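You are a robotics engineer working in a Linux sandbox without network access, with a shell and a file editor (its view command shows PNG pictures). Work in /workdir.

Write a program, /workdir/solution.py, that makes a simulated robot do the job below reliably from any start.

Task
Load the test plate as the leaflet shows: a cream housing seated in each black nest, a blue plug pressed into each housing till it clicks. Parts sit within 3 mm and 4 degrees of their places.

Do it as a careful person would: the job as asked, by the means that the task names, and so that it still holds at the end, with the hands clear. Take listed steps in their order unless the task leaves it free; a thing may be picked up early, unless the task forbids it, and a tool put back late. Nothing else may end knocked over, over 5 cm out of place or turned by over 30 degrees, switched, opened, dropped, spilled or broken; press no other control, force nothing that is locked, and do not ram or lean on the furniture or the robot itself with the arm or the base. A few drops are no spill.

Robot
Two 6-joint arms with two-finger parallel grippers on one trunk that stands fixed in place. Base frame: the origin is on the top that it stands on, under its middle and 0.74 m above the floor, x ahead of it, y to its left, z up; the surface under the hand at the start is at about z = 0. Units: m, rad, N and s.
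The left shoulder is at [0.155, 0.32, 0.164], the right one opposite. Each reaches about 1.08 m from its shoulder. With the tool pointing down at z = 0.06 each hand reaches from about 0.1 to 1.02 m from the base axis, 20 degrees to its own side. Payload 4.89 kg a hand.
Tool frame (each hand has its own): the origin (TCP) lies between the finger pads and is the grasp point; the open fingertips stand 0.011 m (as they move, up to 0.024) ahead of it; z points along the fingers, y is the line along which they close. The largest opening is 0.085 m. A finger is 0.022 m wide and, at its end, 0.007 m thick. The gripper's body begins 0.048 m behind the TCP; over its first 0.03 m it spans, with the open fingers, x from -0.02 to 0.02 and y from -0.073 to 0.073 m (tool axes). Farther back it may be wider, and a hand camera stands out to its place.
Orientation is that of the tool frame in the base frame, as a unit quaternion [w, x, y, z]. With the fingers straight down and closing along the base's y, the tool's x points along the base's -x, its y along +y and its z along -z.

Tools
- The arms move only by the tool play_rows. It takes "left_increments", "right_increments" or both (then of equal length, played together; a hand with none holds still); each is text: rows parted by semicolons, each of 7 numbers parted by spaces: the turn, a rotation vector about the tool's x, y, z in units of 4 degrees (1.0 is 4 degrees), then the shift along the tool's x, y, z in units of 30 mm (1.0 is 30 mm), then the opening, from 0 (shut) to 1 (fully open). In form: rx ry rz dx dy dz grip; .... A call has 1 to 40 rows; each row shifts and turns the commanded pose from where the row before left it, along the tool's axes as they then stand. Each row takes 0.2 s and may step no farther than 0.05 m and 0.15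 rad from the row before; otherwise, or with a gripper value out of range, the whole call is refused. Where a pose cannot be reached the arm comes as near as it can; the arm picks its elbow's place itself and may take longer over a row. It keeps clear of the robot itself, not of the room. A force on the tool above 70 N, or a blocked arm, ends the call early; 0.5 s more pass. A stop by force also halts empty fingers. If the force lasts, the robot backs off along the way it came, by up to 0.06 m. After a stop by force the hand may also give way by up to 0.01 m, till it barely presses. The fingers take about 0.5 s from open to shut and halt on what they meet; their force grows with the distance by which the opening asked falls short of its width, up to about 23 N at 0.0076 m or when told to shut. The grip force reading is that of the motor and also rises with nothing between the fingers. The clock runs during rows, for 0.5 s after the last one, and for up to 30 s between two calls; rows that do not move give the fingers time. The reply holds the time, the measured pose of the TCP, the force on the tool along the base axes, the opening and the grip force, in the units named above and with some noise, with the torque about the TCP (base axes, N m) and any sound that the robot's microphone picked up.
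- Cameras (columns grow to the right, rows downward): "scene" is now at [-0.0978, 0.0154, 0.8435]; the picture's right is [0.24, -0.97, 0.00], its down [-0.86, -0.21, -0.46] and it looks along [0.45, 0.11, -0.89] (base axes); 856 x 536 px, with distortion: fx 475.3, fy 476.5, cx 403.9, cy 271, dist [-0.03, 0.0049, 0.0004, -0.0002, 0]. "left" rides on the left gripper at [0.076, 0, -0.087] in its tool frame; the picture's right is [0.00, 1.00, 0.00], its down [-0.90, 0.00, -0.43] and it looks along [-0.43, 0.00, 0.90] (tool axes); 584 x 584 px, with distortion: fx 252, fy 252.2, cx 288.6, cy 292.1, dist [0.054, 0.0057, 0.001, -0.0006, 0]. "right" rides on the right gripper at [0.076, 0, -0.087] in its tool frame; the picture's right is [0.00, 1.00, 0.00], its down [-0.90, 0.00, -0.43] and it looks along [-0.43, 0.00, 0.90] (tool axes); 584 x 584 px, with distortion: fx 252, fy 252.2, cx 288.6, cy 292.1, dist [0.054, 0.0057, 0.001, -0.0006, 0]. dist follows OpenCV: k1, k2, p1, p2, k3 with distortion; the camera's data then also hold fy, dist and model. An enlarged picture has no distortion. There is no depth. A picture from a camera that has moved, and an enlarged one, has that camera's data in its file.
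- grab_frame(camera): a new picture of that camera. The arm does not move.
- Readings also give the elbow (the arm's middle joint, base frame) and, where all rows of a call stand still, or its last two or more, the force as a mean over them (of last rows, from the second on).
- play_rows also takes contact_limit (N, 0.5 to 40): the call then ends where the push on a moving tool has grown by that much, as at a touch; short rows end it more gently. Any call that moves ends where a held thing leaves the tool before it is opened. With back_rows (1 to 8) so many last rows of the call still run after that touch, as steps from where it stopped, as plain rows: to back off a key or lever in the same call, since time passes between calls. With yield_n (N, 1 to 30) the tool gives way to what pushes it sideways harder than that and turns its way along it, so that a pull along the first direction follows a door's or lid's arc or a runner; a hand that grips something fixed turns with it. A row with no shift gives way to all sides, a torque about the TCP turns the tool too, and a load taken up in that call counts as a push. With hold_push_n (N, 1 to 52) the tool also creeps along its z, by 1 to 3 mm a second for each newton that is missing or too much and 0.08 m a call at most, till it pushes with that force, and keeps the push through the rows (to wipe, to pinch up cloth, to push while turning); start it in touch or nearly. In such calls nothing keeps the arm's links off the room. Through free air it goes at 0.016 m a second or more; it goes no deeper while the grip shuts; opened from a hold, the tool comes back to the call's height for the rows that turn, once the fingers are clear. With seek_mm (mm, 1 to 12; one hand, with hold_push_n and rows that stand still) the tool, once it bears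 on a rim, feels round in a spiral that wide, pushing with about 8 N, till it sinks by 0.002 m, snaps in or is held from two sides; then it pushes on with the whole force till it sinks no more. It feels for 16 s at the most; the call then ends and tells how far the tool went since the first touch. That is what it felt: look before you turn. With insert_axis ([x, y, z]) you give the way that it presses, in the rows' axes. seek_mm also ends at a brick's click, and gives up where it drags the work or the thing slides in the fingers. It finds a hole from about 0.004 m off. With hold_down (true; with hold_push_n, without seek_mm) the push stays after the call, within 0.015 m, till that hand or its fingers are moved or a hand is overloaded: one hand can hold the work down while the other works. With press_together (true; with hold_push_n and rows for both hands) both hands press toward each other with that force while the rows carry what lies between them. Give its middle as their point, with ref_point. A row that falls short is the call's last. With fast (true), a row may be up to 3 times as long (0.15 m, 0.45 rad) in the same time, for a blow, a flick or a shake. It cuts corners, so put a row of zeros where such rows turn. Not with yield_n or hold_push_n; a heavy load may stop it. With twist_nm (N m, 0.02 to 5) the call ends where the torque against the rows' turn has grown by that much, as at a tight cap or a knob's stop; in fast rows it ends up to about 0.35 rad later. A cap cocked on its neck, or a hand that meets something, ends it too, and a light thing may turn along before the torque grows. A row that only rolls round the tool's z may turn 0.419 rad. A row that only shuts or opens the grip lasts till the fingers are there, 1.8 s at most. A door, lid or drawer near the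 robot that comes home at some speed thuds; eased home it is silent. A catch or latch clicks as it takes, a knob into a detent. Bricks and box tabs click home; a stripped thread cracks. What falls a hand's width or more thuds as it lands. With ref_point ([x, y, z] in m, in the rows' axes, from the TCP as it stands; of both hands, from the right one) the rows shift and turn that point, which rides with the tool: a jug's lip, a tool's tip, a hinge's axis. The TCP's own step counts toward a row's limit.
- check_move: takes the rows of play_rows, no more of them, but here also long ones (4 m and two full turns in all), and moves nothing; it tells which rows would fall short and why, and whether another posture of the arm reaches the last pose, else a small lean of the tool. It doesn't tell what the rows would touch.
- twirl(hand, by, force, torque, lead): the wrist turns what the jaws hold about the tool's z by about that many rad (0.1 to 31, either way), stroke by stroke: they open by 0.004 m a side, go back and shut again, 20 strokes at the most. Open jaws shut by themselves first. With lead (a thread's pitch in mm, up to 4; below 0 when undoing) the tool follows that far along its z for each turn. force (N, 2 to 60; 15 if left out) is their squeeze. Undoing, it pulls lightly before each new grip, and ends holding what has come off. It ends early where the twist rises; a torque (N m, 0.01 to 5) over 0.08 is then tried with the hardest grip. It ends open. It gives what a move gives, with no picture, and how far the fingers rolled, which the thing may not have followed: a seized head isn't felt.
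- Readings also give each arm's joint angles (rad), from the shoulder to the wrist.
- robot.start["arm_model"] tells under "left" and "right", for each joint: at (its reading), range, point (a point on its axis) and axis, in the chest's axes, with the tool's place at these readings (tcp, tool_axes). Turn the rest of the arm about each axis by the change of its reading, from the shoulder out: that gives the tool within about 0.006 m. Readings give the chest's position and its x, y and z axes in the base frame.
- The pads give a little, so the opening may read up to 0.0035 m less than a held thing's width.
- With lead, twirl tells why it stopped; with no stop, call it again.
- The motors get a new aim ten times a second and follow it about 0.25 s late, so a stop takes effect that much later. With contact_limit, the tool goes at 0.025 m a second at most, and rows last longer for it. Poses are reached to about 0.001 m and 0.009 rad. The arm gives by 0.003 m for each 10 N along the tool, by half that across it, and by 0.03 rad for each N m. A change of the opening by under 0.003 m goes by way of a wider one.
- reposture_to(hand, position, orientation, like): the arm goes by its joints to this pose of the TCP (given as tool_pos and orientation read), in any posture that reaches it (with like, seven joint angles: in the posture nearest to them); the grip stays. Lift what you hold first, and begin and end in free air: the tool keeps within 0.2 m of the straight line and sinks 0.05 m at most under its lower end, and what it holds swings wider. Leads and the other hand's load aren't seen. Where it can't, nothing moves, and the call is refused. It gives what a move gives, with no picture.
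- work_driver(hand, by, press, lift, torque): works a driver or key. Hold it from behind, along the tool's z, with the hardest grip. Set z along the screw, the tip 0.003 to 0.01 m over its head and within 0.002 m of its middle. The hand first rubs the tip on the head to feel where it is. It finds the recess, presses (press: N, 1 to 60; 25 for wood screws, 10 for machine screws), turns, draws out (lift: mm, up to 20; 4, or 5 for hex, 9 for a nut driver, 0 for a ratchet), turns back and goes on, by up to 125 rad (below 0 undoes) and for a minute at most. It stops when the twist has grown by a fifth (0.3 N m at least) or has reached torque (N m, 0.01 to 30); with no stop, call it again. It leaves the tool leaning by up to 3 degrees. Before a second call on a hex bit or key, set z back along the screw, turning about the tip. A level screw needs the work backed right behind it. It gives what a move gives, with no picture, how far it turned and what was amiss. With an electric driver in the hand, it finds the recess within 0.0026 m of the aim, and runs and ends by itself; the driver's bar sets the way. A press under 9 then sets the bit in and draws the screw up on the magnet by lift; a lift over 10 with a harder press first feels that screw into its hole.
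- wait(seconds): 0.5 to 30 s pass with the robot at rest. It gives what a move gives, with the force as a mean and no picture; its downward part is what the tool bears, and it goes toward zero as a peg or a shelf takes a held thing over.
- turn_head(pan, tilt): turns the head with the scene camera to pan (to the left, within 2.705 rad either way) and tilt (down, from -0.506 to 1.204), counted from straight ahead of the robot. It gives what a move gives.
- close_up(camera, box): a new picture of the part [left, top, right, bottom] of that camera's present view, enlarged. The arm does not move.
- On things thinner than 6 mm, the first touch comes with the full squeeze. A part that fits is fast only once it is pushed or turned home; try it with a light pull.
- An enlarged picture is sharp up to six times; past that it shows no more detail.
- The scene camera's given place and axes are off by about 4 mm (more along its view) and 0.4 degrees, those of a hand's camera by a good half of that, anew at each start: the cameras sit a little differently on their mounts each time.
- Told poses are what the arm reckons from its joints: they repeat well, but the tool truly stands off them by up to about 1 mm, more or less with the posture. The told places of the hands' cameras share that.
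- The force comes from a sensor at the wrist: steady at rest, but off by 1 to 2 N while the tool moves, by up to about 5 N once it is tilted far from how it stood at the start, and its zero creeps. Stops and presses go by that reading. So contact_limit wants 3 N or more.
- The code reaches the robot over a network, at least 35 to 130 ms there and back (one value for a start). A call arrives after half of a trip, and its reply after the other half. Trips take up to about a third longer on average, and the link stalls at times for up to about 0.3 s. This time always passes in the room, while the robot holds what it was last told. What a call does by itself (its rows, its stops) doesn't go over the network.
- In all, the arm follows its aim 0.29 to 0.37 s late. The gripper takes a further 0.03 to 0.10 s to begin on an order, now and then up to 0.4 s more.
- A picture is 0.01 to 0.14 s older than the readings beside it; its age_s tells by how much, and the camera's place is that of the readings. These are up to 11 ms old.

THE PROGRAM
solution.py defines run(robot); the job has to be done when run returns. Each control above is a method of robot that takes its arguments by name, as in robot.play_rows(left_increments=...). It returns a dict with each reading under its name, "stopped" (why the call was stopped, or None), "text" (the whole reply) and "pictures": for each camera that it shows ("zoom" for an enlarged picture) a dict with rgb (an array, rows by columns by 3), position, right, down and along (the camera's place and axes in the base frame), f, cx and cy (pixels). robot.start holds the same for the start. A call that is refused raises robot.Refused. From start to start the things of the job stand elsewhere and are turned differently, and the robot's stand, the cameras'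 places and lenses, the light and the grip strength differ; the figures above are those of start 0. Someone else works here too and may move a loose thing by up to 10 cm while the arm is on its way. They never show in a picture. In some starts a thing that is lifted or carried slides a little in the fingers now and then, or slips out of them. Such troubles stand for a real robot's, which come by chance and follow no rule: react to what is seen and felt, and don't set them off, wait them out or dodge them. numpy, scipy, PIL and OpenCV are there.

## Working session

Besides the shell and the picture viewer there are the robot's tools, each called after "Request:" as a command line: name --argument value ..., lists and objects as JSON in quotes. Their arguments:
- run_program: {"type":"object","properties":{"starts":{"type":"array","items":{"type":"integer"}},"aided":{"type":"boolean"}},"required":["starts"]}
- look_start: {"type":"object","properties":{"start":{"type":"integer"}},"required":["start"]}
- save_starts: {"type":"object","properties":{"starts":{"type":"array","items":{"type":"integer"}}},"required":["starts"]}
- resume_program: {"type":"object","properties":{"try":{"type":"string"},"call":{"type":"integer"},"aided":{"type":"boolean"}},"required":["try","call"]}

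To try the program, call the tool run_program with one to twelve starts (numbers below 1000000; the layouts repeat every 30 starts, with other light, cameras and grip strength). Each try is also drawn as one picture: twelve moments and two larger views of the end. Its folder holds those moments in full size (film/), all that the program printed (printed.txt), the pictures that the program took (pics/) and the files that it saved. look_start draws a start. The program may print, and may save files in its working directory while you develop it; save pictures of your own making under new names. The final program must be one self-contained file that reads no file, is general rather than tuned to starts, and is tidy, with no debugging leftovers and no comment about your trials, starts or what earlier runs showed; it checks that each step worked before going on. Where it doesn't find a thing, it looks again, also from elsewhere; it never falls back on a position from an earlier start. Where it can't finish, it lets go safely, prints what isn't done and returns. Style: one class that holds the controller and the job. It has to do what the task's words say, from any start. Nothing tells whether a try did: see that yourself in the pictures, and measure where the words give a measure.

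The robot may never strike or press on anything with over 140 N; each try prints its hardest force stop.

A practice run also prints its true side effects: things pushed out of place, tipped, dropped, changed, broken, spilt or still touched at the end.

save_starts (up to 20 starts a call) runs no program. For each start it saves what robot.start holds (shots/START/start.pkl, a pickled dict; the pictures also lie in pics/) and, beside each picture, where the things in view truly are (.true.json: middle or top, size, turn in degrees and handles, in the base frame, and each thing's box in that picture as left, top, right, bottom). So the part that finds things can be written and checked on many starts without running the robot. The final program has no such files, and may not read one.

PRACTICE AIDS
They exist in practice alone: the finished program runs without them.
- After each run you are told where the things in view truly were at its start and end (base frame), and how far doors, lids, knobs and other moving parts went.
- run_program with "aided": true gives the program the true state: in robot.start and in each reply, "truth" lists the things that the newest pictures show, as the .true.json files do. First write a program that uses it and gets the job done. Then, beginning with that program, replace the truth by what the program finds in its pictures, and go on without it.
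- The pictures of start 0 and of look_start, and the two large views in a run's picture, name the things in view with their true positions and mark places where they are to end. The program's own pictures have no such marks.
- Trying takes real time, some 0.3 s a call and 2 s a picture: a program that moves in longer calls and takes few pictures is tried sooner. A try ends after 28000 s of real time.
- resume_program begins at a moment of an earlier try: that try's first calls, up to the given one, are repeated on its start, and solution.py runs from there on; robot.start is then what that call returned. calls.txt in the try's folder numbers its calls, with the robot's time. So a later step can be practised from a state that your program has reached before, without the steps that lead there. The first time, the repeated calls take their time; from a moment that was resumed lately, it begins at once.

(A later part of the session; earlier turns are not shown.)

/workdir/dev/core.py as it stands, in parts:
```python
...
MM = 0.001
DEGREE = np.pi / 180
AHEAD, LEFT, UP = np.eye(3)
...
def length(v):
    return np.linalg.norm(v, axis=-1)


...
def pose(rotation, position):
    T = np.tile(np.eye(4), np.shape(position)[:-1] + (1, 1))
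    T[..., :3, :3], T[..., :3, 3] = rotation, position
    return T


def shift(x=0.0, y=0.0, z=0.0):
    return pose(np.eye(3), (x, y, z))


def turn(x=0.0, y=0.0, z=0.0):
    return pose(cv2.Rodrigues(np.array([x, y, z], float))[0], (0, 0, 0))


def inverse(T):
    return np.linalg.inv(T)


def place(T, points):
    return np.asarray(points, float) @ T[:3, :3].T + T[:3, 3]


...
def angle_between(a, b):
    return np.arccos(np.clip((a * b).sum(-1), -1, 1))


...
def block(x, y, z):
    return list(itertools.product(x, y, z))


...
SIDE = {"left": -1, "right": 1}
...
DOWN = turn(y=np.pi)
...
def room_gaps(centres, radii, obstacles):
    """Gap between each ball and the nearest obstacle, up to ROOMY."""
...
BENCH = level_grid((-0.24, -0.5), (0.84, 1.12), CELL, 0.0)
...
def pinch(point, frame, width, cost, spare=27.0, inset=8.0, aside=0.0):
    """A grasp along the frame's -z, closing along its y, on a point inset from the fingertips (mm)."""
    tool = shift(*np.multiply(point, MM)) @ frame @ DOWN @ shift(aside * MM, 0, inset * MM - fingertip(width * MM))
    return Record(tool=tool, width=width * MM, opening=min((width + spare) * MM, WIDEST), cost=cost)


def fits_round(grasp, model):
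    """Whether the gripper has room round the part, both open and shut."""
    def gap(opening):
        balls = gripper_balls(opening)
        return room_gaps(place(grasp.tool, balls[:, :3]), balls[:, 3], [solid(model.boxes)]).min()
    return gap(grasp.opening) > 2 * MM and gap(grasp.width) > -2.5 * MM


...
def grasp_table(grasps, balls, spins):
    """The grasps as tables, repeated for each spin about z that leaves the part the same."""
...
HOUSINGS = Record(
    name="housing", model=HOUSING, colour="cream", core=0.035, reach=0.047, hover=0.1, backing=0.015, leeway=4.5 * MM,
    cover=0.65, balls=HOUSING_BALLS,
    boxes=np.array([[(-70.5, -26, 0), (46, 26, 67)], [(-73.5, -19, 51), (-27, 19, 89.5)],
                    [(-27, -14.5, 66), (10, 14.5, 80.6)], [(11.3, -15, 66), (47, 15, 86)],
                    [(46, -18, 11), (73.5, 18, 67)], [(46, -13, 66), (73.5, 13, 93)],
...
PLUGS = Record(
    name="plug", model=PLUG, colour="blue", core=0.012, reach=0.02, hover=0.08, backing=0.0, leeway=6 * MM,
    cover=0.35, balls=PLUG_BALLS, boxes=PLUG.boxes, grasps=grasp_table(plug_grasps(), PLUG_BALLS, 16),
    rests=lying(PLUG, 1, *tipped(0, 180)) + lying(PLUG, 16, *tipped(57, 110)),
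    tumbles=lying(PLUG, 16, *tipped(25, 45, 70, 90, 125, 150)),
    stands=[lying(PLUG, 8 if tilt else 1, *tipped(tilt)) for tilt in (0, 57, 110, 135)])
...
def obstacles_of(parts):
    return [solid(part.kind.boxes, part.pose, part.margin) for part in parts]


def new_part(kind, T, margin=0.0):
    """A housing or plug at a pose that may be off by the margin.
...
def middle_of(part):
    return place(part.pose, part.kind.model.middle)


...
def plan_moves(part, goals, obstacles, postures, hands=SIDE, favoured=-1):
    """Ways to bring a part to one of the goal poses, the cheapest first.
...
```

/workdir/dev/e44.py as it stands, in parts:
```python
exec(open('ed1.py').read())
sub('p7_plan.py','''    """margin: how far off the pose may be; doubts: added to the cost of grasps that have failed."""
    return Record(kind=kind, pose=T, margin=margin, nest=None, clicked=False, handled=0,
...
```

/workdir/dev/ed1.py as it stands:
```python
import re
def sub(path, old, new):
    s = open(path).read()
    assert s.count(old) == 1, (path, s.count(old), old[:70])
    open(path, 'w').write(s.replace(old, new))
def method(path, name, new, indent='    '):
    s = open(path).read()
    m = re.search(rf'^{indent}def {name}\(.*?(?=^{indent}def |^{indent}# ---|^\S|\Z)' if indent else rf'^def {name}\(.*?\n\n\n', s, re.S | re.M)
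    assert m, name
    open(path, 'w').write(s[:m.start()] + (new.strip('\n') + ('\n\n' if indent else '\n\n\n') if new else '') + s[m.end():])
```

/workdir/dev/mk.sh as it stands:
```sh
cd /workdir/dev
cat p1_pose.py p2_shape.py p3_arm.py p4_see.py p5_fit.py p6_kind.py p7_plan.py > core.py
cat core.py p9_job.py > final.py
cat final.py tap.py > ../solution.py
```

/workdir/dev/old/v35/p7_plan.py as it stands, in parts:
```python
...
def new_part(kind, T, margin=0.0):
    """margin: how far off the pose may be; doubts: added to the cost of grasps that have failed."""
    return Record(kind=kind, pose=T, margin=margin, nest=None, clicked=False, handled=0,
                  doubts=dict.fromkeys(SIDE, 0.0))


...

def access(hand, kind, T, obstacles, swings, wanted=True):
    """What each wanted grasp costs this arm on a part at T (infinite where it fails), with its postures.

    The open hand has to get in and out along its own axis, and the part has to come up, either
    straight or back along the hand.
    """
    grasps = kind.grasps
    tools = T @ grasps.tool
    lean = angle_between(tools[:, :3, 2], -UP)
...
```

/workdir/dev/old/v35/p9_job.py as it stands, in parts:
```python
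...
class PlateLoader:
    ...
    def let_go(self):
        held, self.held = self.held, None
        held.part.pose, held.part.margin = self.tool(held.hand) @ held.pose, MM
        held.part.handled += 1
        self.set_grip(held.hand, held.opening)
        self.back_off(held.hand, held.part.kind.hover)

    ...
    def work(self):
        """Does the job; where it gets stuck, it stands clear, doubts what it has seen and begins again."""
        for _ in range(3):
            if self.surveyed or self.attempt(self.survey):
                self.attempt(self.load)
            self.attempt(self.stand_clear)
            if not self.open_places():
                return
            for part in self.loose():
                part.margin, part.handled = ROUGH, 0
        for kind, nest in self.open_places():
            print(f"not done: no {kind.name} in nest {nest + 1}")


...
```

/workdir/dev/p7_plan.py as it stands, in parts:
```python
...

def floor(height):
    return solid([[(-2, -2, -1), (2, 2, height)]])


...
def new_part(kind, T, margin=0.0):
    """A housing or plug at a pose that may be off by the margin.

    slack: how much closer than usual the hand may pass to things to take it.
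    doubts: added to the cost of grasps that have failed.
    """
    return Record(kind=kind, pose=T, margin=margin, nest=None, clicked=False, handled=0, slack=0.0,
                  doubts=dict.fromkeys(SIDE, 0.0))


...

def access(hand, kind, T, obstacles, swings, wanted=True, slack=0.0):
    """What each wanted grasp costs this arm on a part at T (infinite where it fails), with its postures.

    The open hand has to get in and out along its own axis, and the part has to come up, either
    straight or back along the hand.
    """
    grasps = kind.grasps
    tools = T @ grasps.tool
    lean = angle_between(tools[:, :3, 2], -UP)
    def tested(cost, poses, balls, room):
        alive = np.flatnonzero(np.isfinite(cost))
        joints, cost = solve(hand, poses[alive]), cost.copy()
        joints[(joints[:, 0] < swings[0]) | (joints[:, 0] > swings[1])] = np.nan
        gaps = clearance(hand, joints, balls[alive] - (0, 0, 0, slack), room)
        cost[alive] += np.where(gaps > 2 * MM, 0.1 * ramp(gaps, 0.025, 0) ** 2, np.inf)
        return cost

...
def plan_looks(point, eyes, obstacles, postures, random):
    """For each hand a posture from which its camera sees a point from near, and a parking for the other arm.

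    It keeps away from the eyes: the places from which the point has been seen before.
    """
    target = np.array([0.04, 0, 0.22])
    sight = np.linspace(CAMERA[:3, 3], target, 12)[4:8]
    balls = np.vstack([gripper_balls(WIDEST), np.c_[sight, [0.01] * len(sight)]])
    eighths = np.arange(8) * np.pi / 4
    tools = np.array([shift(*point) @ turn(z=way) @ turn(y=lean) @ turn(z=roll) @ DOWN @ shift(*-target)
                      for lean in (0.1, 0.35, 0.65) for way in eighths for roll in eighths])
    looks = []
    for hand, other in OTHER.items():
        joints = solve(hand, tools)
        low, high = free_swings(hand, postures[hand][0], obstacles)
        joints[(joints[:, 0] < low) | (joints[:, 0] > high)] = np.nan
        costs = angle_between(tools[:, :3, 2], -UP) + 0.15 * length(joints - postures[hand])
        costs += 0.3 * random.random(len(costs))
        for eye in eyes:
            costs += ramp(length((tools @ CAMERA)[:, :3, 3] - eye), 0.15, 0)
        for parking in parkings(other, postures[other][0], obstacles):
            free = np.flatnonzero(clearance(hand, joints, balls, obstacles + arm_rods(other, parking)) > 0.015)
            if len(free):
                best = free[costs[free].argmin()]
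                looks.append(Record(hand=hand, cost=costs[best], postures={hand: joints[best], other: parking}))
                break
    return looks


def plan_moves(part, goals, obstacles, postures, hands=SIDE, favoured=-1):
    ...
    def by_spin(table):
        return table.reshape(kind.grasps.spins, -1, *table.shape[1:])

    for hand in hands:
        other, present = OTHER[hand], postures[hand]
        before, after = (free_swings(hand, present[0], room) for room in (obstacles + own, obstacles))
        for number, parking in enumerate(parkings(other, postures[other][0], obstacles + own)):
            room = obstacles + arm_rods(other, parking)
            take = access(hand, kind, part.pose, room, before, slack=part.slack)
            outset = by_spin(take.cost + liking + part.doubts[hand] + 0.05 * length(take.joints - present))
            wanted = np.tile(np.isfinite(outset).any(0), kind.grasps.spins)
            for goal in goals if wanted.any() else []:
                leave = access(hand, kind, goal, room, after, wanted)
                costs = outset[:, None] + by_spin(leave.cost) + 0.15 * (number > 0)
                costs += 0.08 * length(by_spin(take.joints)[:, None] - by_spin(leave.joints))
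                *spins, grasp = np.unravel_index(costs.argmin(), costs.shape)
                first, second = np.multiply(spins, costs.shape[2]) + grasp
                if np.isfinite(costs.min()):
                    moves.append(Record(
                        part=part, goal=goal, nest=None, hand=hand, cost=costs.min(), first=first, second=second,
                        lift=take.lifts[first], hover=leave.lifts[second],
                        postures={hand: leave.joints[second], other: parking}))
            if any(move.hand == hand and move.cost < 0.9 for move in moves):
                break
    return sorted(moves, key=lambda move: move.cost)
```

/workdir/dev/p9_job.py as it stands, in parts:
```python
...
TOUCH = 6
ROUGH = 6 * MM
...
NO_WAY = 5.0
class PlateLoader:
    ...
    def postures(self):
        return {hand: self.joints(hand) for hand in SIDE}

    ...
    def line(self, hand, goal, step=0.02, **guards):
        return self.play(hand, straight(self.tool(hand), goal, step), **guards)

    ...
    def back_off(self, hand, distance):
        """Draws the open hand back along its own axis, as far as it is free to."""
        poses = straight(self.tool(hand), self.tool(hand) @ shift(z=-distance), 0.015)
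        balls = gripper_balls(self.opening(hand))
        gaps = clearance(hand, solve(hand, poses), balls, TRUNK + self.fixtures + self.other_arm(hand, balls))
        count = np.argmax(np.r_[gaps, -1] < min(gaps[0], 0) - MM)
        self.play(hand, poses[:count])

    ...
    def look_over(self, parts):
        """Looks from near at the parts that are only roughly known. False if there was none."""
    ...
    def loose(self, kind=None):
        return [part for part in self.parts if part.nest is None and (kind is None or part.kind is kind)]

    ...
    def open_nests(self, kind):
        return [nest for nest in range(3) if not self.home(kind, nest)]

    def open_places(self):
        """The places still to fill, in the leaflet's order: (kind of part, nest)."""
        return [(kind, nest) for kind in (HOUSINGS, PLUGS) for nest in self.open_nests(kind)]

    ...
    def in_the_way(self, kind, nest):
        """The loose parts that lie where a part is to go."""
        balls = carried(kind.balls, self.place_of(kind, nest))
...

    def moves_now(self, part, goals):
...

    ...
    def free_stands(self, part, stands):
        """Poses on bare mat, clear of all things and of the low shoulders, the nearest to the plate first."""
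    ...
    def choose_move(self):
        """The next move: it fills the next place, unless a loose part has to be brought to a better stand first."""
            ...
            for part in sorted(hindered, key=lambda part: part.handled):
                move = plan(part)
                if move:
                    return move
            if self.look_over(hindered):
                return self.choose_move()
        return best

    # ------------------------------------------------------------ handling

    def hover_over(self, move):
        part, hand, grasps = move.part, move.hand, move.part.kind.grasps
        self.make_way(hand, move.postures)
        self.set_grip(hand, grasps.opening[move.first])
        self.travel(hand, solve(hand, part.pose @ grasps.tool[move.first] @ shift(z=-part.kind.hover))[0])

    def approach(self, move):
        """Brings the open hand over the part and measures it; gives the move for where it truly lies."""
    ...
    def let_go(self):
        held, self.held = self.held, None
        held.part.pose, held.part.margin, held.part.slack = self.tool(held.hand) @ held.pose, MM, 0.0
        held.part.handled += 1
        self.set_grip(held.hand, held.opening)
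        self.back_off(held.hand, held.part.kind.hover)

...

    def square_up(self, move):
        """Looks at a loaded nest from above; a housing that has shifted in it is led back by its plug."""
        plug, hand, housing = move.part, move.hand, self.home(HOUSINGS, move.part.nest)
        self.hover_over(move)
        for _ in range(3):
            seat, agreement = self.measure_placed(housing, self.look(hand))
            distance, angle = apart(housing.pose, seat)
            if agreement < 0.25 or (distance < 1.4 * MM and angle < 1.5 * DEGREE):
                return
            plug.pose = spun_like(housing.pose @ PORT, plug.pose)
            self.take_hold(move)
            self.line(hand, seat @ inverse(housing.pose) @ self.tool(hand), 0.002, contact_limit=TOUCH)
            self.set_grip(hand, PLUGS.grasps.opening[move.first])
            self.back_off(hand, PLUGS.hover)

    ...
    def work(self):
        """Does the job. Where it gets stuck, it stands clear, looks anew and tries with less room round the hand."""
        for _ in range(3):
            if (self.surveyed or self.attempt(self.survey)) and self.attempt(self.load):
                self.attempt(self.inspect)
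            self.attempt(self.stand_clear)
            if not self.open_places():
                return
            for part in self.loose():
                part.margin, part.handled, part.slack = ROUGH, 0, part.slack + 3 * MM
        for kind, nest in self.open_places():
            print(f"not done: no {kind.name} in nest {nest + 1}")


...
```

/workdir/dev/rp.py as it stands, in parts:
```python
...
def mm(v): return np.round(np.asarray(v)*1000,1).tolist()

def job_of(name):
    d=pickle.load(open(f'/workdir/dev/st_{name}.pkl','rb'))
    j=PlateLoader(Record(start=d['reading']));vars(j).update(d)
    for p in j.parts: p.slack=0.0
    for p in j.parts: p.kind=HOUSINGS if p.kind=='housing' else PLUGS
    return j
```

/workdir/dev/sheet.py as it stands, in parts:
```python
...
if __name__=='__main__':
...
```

```bash
cd /workdir/dev; cat > e45.py <<'EOF'
exec(open('ed1.py').read())
sub('p9_job.py','''            for part in self.loose():
                part.margin, part.handled, part.slack = ROUGH, 0, part.slack + 3 * MM
''','''            for part in self.loose():
                part.margin, part.handled, part.slack = ROUGH, 0, 3.5 * MM
            for fixture in self.fixtures:
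                fixture.radius = 0.0
''')
EOF
python e45.py; sh mk.sh; cat > w15.py <<'EOF'
exec(open('rp.py').read())
import time
for name in sys.argv[1:]:
    j=job_of(name);j.look_over=lambda parts:False
    for p in j.parts: p.margin=MM;p.handled=0
    out=[]
    for sl in (0,3.5):
        for p in j.loose(): p.slack=sl*MM
        if sl: j.fixtures[1].radius=0
        t=time.time();nests=[p.nest for p in j.parts];m=j.choose_move()
        out.append(f"{sl}: "+('none' if m is None else f"{m.hand} {m.part.kind.name}{mm(middle_of(m.part))}>{m.nest} {m.cost:.1f}")+f" {time.time()-t:.0f}s")
        for p,n in zip(j.parts,nests): p.nest=n
    print(name,*out,sep=' | ',flush=True)
EOF
timeout 560 python w15.py 034_start105_99 034_start109_277 034_start108_95 dry_19_3 dry_2_3 dry_8_3; python - <<'EOF'
import sys;sys.path.insert(0,'/workdir/dev')
from sheet import sheet
import cv2,glob
ims=[]
for s,k in ((105,99),(108,95),(112,76),(109,277)):
    F=[f for f in sorted(glob.glob(f'/workdir/runs/034_start{s}/pics/*.png')) if 'zoom' not in f]
    print(s,len(F))
    im=cv2.imread(f'/workdir/runs/034_start{s}/film.png')[600:,:640,::-1];ims.append(im)
import numpy as np
cv2.imwrite('/workdir/dev/a.png',np.vstack([np.hstack(ims[:2]),np.hstack(ims[2:])])[...,::-1])
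EOF
```

```text
034_start105_99 | 0: none 10s | 3.5: none 14s
034_start109_277 | 0: none 19s | 3.5: none 20s
034_start108_95 | 0: left housing[334.9, 226.1, 83.2]>None 0.3 34s | 3.5: left housing[334.9, 226.1, 83.2]>None 0.3 33s
dry_19_3 | 0: none 20s | 3.5: left plug[396.2, 253.2, 26.7]>None 2.6 28s
dry_2_3 | 0: none 21s | 3.5: left plug[471.1, 508.0, 12.7]>1 0.8 1s
dry_8_3 | 0: none 52s | 3.5: none 53s
105 31
108 43
112 32
109 55
```

View /workdir/dev/a.png

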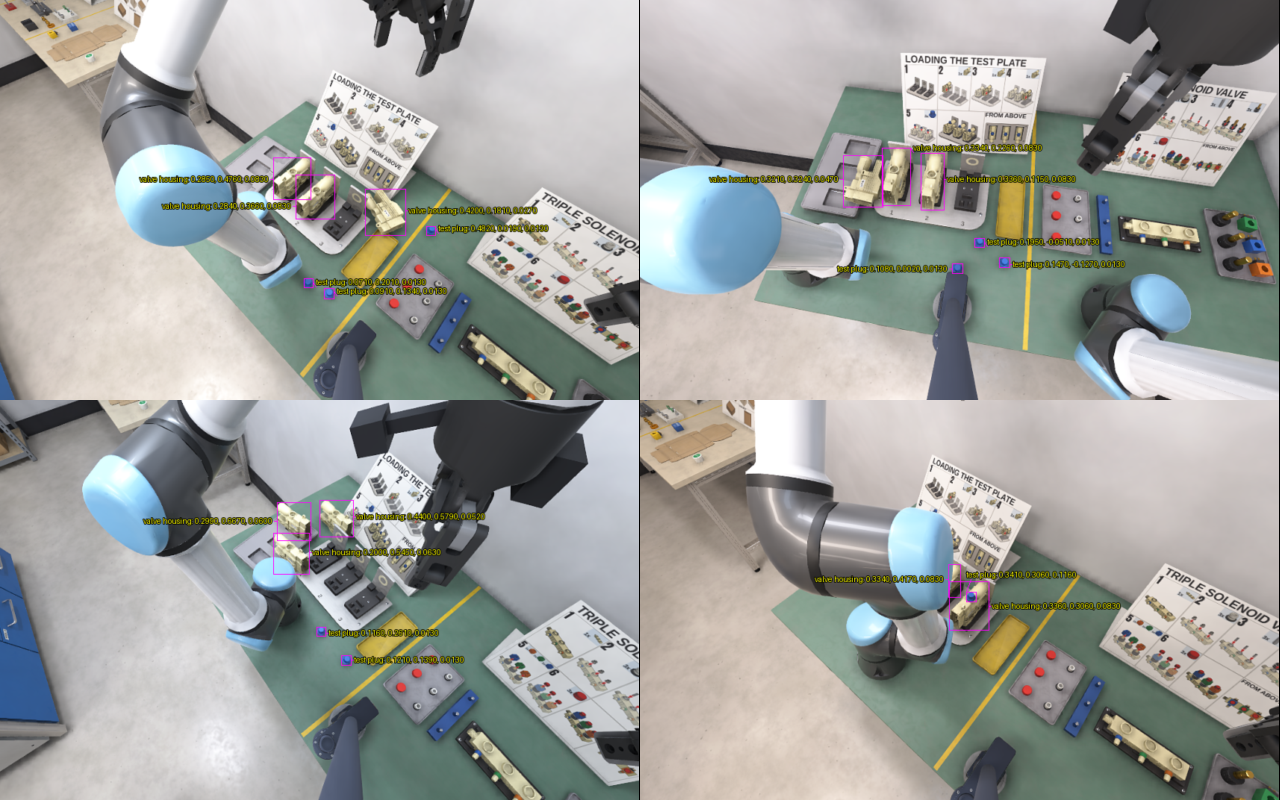

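```bash
cd /workdir/dev; cat > push.py <<'EOF'
def pushing(part, way):
    """The part as one of a kind whose grasps are the shut fingers, standing just behind it on a level way."""
    kind, own = part.kind, obstacles_of([part])
    spots = middle_of(part) - np.arange(0.01, 0.12, 0.002)[:, None] * way
    spot = spots[np.argmax(room_gaps(spots, 0.015, own) > 0)]
    stands = [pinch((0, 0, 0), inverse(part.pose) @ shift(*spot) @ T, 0, 0, 0, 4) for T in LEANS]
    stands = [stand for stand in stands if fits_round(stand, kind)]
    if stands:
        grasps = grasp_table(stands, np.zeros((0, 4)), 1)
        return Record(**{**vars(part), "kind": Record(**{**vars(kind), "grasps": grasps}), "doubts": dict.fromkeys(SIDE, 0)})
EIGHTHS = np.arange(8) * np.pi / 4
LEANS = [turn(z=way) @ turn(y=lean) @ turn(z=roll) for lean in (0.1, 0.35, 0.65) for way in EIGHTHS for roll in EIGHTHS]

def plan_push(self, part, verbose=False):
    kind, room = part.kind, self.room(part)
    goals = self.free_stands(part, np.vstack(kind.stands))[::5]
    def gap(T):
        return room_gaps(place(shift(z=3 * MM) @ T, kind.model.edges[:, :3]), 0, room).min()
    least=min(gap(part.pose), 0) - MM
    found=[]
    for angle in np.arange(12) * 30 * DEGREE:
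        way = turn(z=angle)[:3, 0]
        pusher = pushing(part, way)
        res=''
        for stroke in (0.02, 0.04, 0.06, 0.08, 0.1, 0.13):
            there = new_part(kind, shift(*stroke * way) @ part.pose, MM)
            if not pusher: res+='x';break
            if gap(there.pose) < least: res+='B';break
            moves = plan_moves(pusher, [there.pose], room, self.postures())
            if not moves: res+='n';break
            ok=plan_moves(there,goals,room,self.postures())
            res+='Y' if ok else '.'
        found.append(res)
    return found
EOF
cat > w16.py <<'EOF'
exec(open('rp.py').read());exec(open('push.py').read())
import time
for name in sys.argv[1:]:
    j=job_of(name)
    for p in j.parts: p.margin=MM;p.handled=0
    for p in j.loose():
        if p.kind is PLUGS and j.open_nests(HOUSINGS): continue
        goals=j.free_stands(p, np.vstack(p.kind.stands))[::5]
        if j.moves_now(p,goals) and angle_between(p.pose[:3,2],UP)<.3: continue
        t=time.time();print(name,p.kind.name,mm(middle_of(p)),np.round(p.pose[2,:3],1),len(goals),plan_push(j,p),f'{time.time()-t:.0f}s',flush=True)
EOF
timeout 570 python w16.py 034_start105_99 034_start109_277 034_start108_95 034_start112_76 dry_19_3 dry_2_3 dry_8_3; wc -l d2.log; grep FAIL d2.log | cut -c1-200
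```

```text
034_start105_99 housing [420.4, 181.0, 27.1] [0.  1.  0.1] 19 ['B', 'B', 'B', '...n', '..n', '.n', 'n', 'n', '...Yn', '....n', 'B', 'B'] 27s
034_start109_277 plug [475.1, 521.8, 13.9] [-0.9 -0.  -0.4] 20 ['B', 'B', 'B', '..YYYY', 'n', 'n', 'n', 'n', 'n', '.....B', 'B', 'B'] 34s
034_start108_95 housing [321.0, 323.9, 49.1] [-0.   1.   0.2] 20 ['..YYYY', '..YYYY', 'n', 'n', 'n', '...YYY', '......', '..B', 'B', 'B', 'B', '.B'] 63s
034_start112_76 housing [200.1, 546.0, 64.6] [0. 0. 1.] 20 ['B', 'B', 'n', '..YYYY', '.YYYYY', '...YYY', '......', '.....n', '.....n', '.n', 'B', 'B'] 81s
dry_19_3 plug [396.2, 253.2, 26.7] [-0.8 -0.   0.6] 20 ['YYYYYY', 'B', 'B', 'B', 'B', 'B', '....YY', 'n', 'n', 'n', 'n', 'n'] 65s
dry_2_3 plug [471.1, 508.0, 12.7] [ 0. -0.  1.] 20 ['B', 'B', '.B', 'Y.YYY.', 'n', 'n', 'n', 'n', 'n', 'Y.YYYY', '.B', 'B'] 38s
dry_8_3 plug [396.4, 168.8, 24.5] [-0.9 -0.  -0.3] 20 ['n', 'n', 'B', 'B', 'B', 'n', 'n', 'B', 'B', 'B', 'B', 'B'] 43s
72 d2.log
FAIL 2 3 64s lH0:0.4 lH1:0.3 lH2:0.3 rP2:0.9 lP0:0.7 lP1:0.6 DROPp[472,508,13]up[0.0,0.0,1.0] lP1:1.1 - - - | the plug has slipped out; the plug can't be taken as planned; not done: no plug in nest 2
FAIL 8 3 130s rH0:0.4 rH1:0.3 lH2:0.3 rP0:0.5 DROPp[397,170,24]up[-0.9,0.0,-0.3] lP1:0.3 lP2:0.3 - - - | the plug has slipped out; not done: no plug in nest 1
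FAIL 19 3 63s lH0:0.3 lH1:0.8 lH2:0.2 rP2:0.6 lP0:0.5 lP1:0.3 DROPp[395,253,27]up[-0.8,0.0,0.5] - - lP*:2.4 - | the plug has slipped out; the plug can't be taken as planned; not done: no plug in nest 
FAIL 29 1 281s lP*:1.9 lH0:0.2 lH1:0.3 lH2:0.3 lP1:1.0 lP2:0.4 DROPp[595,334,12]up[-0.9,0.0,-0.3] lP*:1.4 lP*:0.9 lP2:0.3 lP*:1.0 lP*:1.0 lP*:1.0 lP*:0.9 - lP*:1.0 lP*:0.9 lP*:1.0 lP*:0.9 lP*:0.9 lP*:
```

```bash
cd /workdir/dev; grep "FAIL 29" d2.log | cut -c150-500; cat > w17.py <<'EOF'
exec(open('rp.py').read())
import time
for name,pt in (('034_start108_112',(.32,.32)),('dry_29_1',None)):
    j=job_of(name);part=min(j.parts,key=lambda p:length(middle_of(p)[:2]-pt)) if pt else j.loose()[0];part.margin=MM
    kind=part.kind;print(name,mm(middle_of(part)),np.round(part.pose[2,:3],2),[(p.kind.name,mm(middle_of(p)[:2])) for p in j.loose()])
    for rank,st in enumerate(kind.stands):
        S=j.free_stands(part,st);M=j.moves_now(part,S)
        on=[bool(plan_moves(new_part(kind,m.goal),shift(*middle_of(new_part(kind,m.goal))[:2])@np.vstack(kind.stands[:rank]),j.room(part),j.postures())) for m in M[:40:2]] if rank else []
        print(' rank',rank,'stands',len(S),len({tuple(np.round(place(T,kind.model.middle)[:2],2)) for T in S}),'moves',len(M),[(m.hand[0],round(m.cost,1),mm(m.goal[:2,3])) for m in M[:3]],'onward',sum(on),flush=True)
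EOF
timeout 500 python w17.py
```

```text
:0.9 - lP*:1.0 lP*:0.9 lP*:1.0 lP*:0.9 lP*:0.9 lP*:0.9 lP*:1.0 - lP*:2.0 lP*:1.4 - | the plug has slipped out; the plug can't be taken as planned; the plug can't be taken as planned; not done: no plug in nest 1
034_start108_112 [321.0, 323.9, 49.1] [-0.01  0.98  0.22] [('housing', [580.0, 439.7]), ('plug', [107.5, 0.6]), ('plug', [147.4, -127.8]), ('plug', [194.9, -51.8]), ('housing', [321.0, 323.9])]
 rank 0 stands 21 9 moves 0 [] onward 0
 rank 1 stands 32 13 moves 0 [] onward 0
 rank 2 stands 0 0 moves 0 [] onward 0
dry_29_1 [480.5, 679.6, 4.9] [-0.94  0.01 -0.34] [('plug', [480.5, 679.6])]
 rank 0 stands 20 20 moves 0 [] onward 0
 rank 1 stands 100 13 moves 0 [] onward 0
 rank 2 stands 100 13 moves 0 [] onward 0
 rank 3 stands 100 13 moves 0 [] onward 0
```

```bash
cd /workdir/dev; pkill -f dry.py; cat > e46.py <<'EOF'
exec(open('ed1.py').read())
# take the slack out again
sub('p7_plan.py','''    """A housing or plug at a pose that may be off by the margin.

    slack: how much closer than usual the hand may pass to things to take it.
    doubts: added to the cost of grasps that have failed.
    """
    return Record(kind=kind, pose=T, margin=margin, nest=None, clicked=False, handled=0, slack=0.0,
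''','''    """margin: how far off the pose may be; doubts: added to the cost of grasps that have failed."""
    return Record(kind=kind, pose=T, margin=margin, nest=None, clicked=False, handled=0,
''')
sub('p7_plan.py',', wanted=True, slack=0.0):',', wanted=True):')
sub('p7_plan.py',' - (0, 0, 0, slack)','')
sub('p7_plan.py',', slack=part.slack)',')')
sub('p9_job.py','''                part.margin, part.handled, part.slack = ROUGH, 0, 3.5 * MM
            for fixture in self.fixtures:
                fixture.radius = 0.0
''','''                part.margin, part.handled = ROUGH, 0
''')
sub('p9_job.py','held.part.pose, held.part.margin, held.part.slack = self.tool(held.hand) @ held.pose, MM, 0.0','held.part.pose, held.part.margin = self.tool(held.hand) @ held.pose, MM')
sub('p9_job.py','''Does the job. Where it gets stuck, it stands clear, looks anew and tries with less room round the hand.''','''Does the job; where it gets stuck, it stands clear, doubts what it has seen and begins again.''')
sub('rp.py',"    for p in j.parts: p.slack=0.0\n","")
# pushes
sub('p7_plan.py','''def floor(height):
''','''EIGHTHS = np.arange(8) * np.pi / 4
LEANS = np.array([turn(z=way) @ turn(y=lean) @ turn(z=roll)
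                  for lean, way, roll in block((0.1, 0.35, 0.65), EIGHTHS, EIGHTHS)])


def floor(height):
''')
sub('p7_plan.py','''    eighths = np.arange(8) * np.pi / 4
    tools = np.array([shift(*point) @ turn(z=way) @ turn(y=lean) @ turn(z=roll) @ DOWN @ shift(*-target)
                      for lean in (0.1, 0.35, 0.65) for way in eighths for roll in eighths])
''','''    tools = shift(*point) @ LEANS @ DOWN @ shift(*-target)
''')
sub('p7_plan.py','''    return sorted(moves, key=lambda move: move.cost)

''','''    return sorted(moves, key=lambda move: move.cost)


def plan_push(part, way, obstacles, postures):
    """The longest push of a part along a level way that has room, or None.

    It is planned as a move of a stand-in whose grasps are the shut fingers, low down just behind the part.
    """
    kind, points = part.kind, place(part.pose, part.kind.model.edges[:, :3])
    spots = (*middle_of(part)[:2], points[:, 2].min() + 0.65 * kind.core) - np.outer(np.arange(60) * 2 * MM, way)
    behind = spots[np.flatnonzero(room_gaps(spots, 0.015, obstacles_of([part])) < 0).max(initial=0)]
    grasps = [pinch((0, 0, 0), inverse(part.pose) @ shift(*behind) @ lean, 0, 0, 0, 2) for lean in LEANS]
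    grasps = [grasp for grasp in grasps if fits_round(grasp, kind)]
    if not grasps:
        return None
    stand_in = new_part(Record(**{**vars(kind), "grasps": grasp_table(grasps, kind.balls[:0], 1)}), part.pose)
    gaps = [room_gaps(points + 0.02 * step * way + 3 * MM * UP, 0, obstacles).min() for step in range(5)]
    for steps in (4, 3, 2):
        if min(gaps[:steps + 1]) > min(gaps[0], 0) - MM:
            for move in plan_moves(stand_in, [shift(*0.02 * steps * way) @ part.pose], obstacles, postures):
                return move
    return None

''')
sub('p9_job.py','''    # ------------------------------------------------------------ handling
''','''    def plan_pushing(self, part):
        """The push after which a part is easiest to take, or None; it stays well on the mat."""
        kind, room, postures = part.kind, self.room(part), self.postures()
        stands = self.free_stands(part, np.vstack(kind.stands))[::5]
        low, high = BENCH[self.allowed].min(0) + 0.06, BENCH[self.allowed].max(0) - 0.06
        best, least = None, np.inf
        for angle in self.random.permutation(12) * 30 * DEGREE:
            move = plan_push(part, turn(z=angle)[:3, 0], room, postures)
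            if move and ((low < move.goal[:3, 3]) & (move.goal[:3, 3] < high))[:2].all():
                onward = plan_moves(new_part(kind, move.goal), stands, room, postures)
                cost = (onward[0].cost if onward else NO_WAY) + 0.3 * move.cost
                if cost < least:
                    best, least = move, cost
        return best

    # ------------------------------------------------------------ handling
''')
sub('p9_job.py','''    def square_up(self, move):
''','''    def push(self, part, move):
        """Pushes a part along with the shut fingers, as far as it goes easily, and looks where it has got to."""
        hand, tool = move.hand, move.part.kind.grasps.tool[move.first]
        part.margin, part.handled = ROUGH, part.handled + 1
        self.hover_over(move)
        if self.line(hand, part.pose @ tool, 0.01, contact_limit=TOUCH):
            self.line(hand, move.goal @ tool, 0.01, contact_limit=TOUCH)
            part.pose = self.tool(hand) @ inverse(tool)
        self.back_off(hand, part.kind.hover)
        self.look_over([part])

    def free_a_part(self):
        """Pushes aside a part that is needed or in the way and can't be taken. False if there is no push."""
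        kind, nest = self.open_places()[0]
        for part in self.in_the_way(kind, nest) + self.loose(kind):
            move = self.plan_pushing(part) if part.handled < 10 else None
            if move:
                self.carry_out(move, lambda move: self.push(part, move))
                return True
        return False

    def square_up(self, move):
''')
EOF
grep -n "def load" -A32 p9_job.py | head -60
```

```text
724:    def load(self):
725-        """Fills the places one by one; after a setback it tries again, rather with another grasp."""
726-        for _ in range(20):
727-            move = None
728-            try:
729-                move = self.next_move() if self.open_places() else None
730-                if move is None:
731-                    return
732-                move = self.approach(move)
733-                self.pick(move)
734-                self.put(move)
735-            except (RuntimeError, self.robot.Refused) as setback:
736-                print("setback:", setback)
737-                if move:
738-                    self.distrust(move)
739-                    self.recover(move.hand)
740-
741-    def inspect(self):
742-        """Checks each loaded nest once more, as pressing a plug can shift its housing."""
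743-        for plug in filter(None, (self.home(PLUGS, nest) for nest in range(3))):
744-            for move in self.moves_now(plug, [plug.pose])[:1]:
745-                try:
746-                    self.square_up(move)
747-                except (RuntimeError, self.robot.Refused) as setback:
748-                    print("setback:", setback)
749-                    self.recover(move.hand)
750-
751-    def stand_clear(self):
752-        """Sets down what is still held, right where it is, and raises both arms."""
753-        if self.held:
754-            self.line(self.held.hand, shift(z=-0.3) @ self.tool(self.held.hand), 0.005, contact_limit=4)
755-            self.let_go()
756-        for hand in SIDE:
```

```bash
cd /workdir/dev && ls && cat mk.sh && cat e46.py && wc -l p*.py
```

```text
E24.npy
a.log
a.png
aa.py
b.log
b.png
bench.py
blk.py
c1.py
core.py
d0.log
d1.log
d2.log
d2a.err
d2b.err
dry.py
e1.py
e10.py
e11.py
e12.py
e13.py
e2.py
e20.py
e21.py
e22.py
e23.py
e24.py
e25.py
e3.py
e30.py
e31.py
e4.py
e40.py
e41.py
e42.py
e43.py
e44.py
e45.py
e46.py
e5.py
e6.py
e7.py
e8.py
e9.py
ed1.py
final.py
fit_g.png
fit_h.png
fit_p.png
g1.py
g2.py
g3.py
g4.py
g5.py
g6.py
guard.pkl
h.log
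hb.pkl
hb.py
hb2.py
hb3.py
hb4.py
hb5.py
hb6.py
ib.py
ib2.py
ib_housing0.pkl
ib_housing1.pkl
ib_plug0.pkl
ib_plug1.pkl
lay
lay.py
lib0.py
lint.py
m0.png
m1.png
m2.png
m3.png
m4.png
mk.sh
mkb.py
mkst.py
mont.py
n.sh
old
old_geom.py
p1_geom.py
p1_pose.py
p2_shape.py
p3_arm.py
p4_see.py
p5_fit.py
p6_kind.py
p7_plan.py
p8_base.py
p9_job.py
pb.py
pb2.py
probe_play.py
push.py
q.py
q2.py
rect.py
rel.npy
rp.py
rs.py
sb.py
sheet.py
st_034_start105_99.pkl
st_034_start108_112.pkl
st_034_start108_95.pkl
st_034_start109_277.pkl
st_034_start110_21.pkl
st_034_start112_76.pkl
st_037_start119_22.pkl
st_dry_19_3.pkl
st_dry_29_1.pkl
st_dry_2_3.pkl
st_dry_8_3.pkl
t1.py
t10.py
t11.py
t12.py
t13.py
t14.py
t15.py
t2.py
t3.py
t6.py
t7.py
t8.py
t9.py
tap.py
u1.py
u2.py
u3.py
u4.py
u5.py
u6.py
v1.py
v2.py
v3.py
v4.py
vt.py
w1.py
w10.py
w11.py
w12.py
w13.py
w13_0.pkl
w13_1.pkl
w14.py
w15.py
w16.py
w17.py
w2.py
w3.py
w4.py
w5.py
w6.py
w7.py
w8.py
w9.py
x.py
cd /workdir/dev
cat p1_pose.py p2_shape.py p3_arm.py p4_see.py p5_fit.py p6_kind.py p7_plan.py > core.py
cat core.py p9_job.py > final.py
cat final.py tap.py > ../solution.py
exec(open('ed1.py').read())
# take the slack out again
sub('p7_plan.py','''    """A housing or plug at a pose that may be off by the margin.

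    slack: how much closer than usual the hand may pass to things to take it.
    doubts: added to the cost of grasps that have failed.
    """
    return Record(kind=kind, pose=T, margin=margin, nest=None, clicked=False, handled=0, slack=0.0,
''','''    """margin: how far off the pose may be; doubts: added to the cost of grasps that have failed."""
    return Record(kind=kind, pose=T, margin=margin, nest=None, clicked=False, handled=0,
''')
sub('p7_plan.py',', wanted=True, slack=0.0):',', wanted=True):')
sub('p7_plan.py',' - (0, 0, 0, slack)','')
sub('p7_plan.py',', slack=part.slack)',')')
sub('p9_job.py','''                part.margin, part.handled, part.slack = ROUGH, 0, 3.5 * MM
            for fixture in self.fixtures:
                fixture.radius = 0.0
''','''                part.margin, part.handled = ROUGH, 0
''')
sub('p9_job.py','held.part.pose, held.part.margin, held.part.slack = self.tool(held.hand) @ held.pose, MM, 0.0','held.part.pose, held.part.margin = self.tool(held.hand) @ held.pose, MM')
sub('p9_job.py','''Does the job. Where it gets stuck, it stands clear, looks anew and tries with less room round the hand.''','''Does the job; where it gets stuck, it stands clear, doubts what it has seen and begins again.''')
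sub('rp.py',"    for p in j.parts: p.slack=0.0\n","")
# pushes
sub('p7_plan.py','''def floor(height):
''','''EIGHTHS = np.arange(8) * np.pi / 4
LEANS = np.array([turn(z=way) @ turn(y=lean) @ turn(z=roll)
                  for lean, way, roll in block((0.1, 0.35, 0.65), EIGHTHS, EIGHTHS)])


def floor(height):
''')
sub('p7_plan.py','''    eighths = np.arange(8) * np.pi / 4
    tools = np.array([shift(*point) @ turn(z=way) @ turn(y=lean) @ turn(z=roll) @ DOWN @ shift(*-target)
                      for lean in (0.1, 0.35, 0.65) for way in eighths for roll in eighths])
''','''    tools = shift(*point) @ LEANS @ DOWN @ shift(*-target)
''')
sub('p7_plan.py','''    return sorted(moves, key=lambda move: move.cost)

''','''    return sorted(moves, key=lambda move: move.cost)


def plan_push(part, way, obstacles, postures):
    """The longest push of a part along a level way that has room, or None.

    It is planned as a move of a stand-in whose grasps are the shut fingers, low down just behind the part.
    """
    kind, points = part.kind, place(part.pose, part.kind.model.edges[:, :3])
    spots = (*middle_of(part)[:2], points[:, 2].min() + 0.65 * kind.core) - np.outer(np.arange(60) * 2 * MM, way)
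    behind = spots[np.flatnonzero(room_gaps(spots, 0.015, obstacles_of([part])) < 0).max(initial=0)]
    grasps = [pinch((0, 0, 0), inverse(part.pose) @ shift(*behind) @ lean, 0, 0, 0, 2) for lean in LEANS]
    grasps = [grasp for grasp in grasps if fits_round(grasp, kind)]
    if not grasps:
        return None
    stand_in = new_part(Record(**{**vars(kind), "grasps": grasp_table(grasps, kind.balls[:0], 1)}), part.pose)
    gaps = [room_gaps(points + 0.02 * step * way + 3 * MM * UP, 0, obstacles).min() for step in range(5)]
    for steps in (4, 3, 2):
        if min(gaps[:steps + 1]) > min(gaps[0], 0) - MM:
            for move in plan_moves(stand_in, [shift(*0.02 * steps * way) @ part.pose], obstacles, postures):
                return move
    return None

''')
sub('p9_job.py','''    # ------------------------------------------------------------ handling
''','''    def plan_pushing(self, part):
        """The push after which a part is easiest to take, or None; it stays well on the mat."""
        kind, room, postures = part.kind, self.room(part), self.postures()
        stands = self.free_stands(part, np.vstack(kind.stands))[::5]
        low, high = BENCH[self.allowed].min(0) + 0.06, BENCH[self.allowed].max(0) - 0.06
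        best, least = None, np.inf
        for angle in self.random.permutation(12) * 30 * DEGREE:
            move = plan_push(part, turn(z=angle)[:3, 0], room, postures)
            if move and ((low < move.goal[:3, 3]) & (move.goal[:3, 3] < high))[:2].all():
                onward = plan_moves(new_part(kind, move.goal), stands, room, postures)
                cost = (onward[0].cost if onward else NO_WAY) + 0.3 * move.cost
                if cost < least:
                    best, least = move, cost
        return best

    # ------------------------------------------------------------ handling
''')
sub('p9_job.py','''    def square_up(self, move):
''','''    def push(self, part, move):
        """Pushes a part along with the shut fingers, as far as it goes easily, and looks where it has got to."""
        hand, tool = move.hand, move.part.kind.grasps.tool[move.first]
        part.margin, part.handled = ROUGH, part.handled + 1
        self.hover_over(move)
        if self.line(hand, part.pose @ tool, 0.01, contact_limit=TOUCH):
            self.line(hand, move.goal @ tool, 0.01, contact_limit=TOUCH)
            part.pose = self.tool(hand) @ inverse(tool)
        self.back_off(hand, part.kind.hover)
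        self.look_over([part])

    def free_a_part(self):
        """Pushes aside a part that is needed or in the way and can't be taken. False if there is no push."""
        kind, nest = self.open_places()[0]
        for part in self.in_the_way(kind, nest) + self.loose(kind):
            move = self.plan_pushing(part) if part.handled < 10 else None
            if move:
                self.carry_out(move, lambda move: self.push(part, move))
                return True
        return False

    def square_up(self, move):
''')
   283 p1_geom.py
    92 p1_pose.py
   122 p2_shape.py
   240 p3_arm.py
   114 p4_see.py
   303 p5_fit.py
   105 p6_kind.py
   141 p7_plan.py
    48 p8_base.py
   785 p9_job.py
    34 pb.py
    17 pb2.py
    36 probe_play.py
    34 push.py
  2354 total
```

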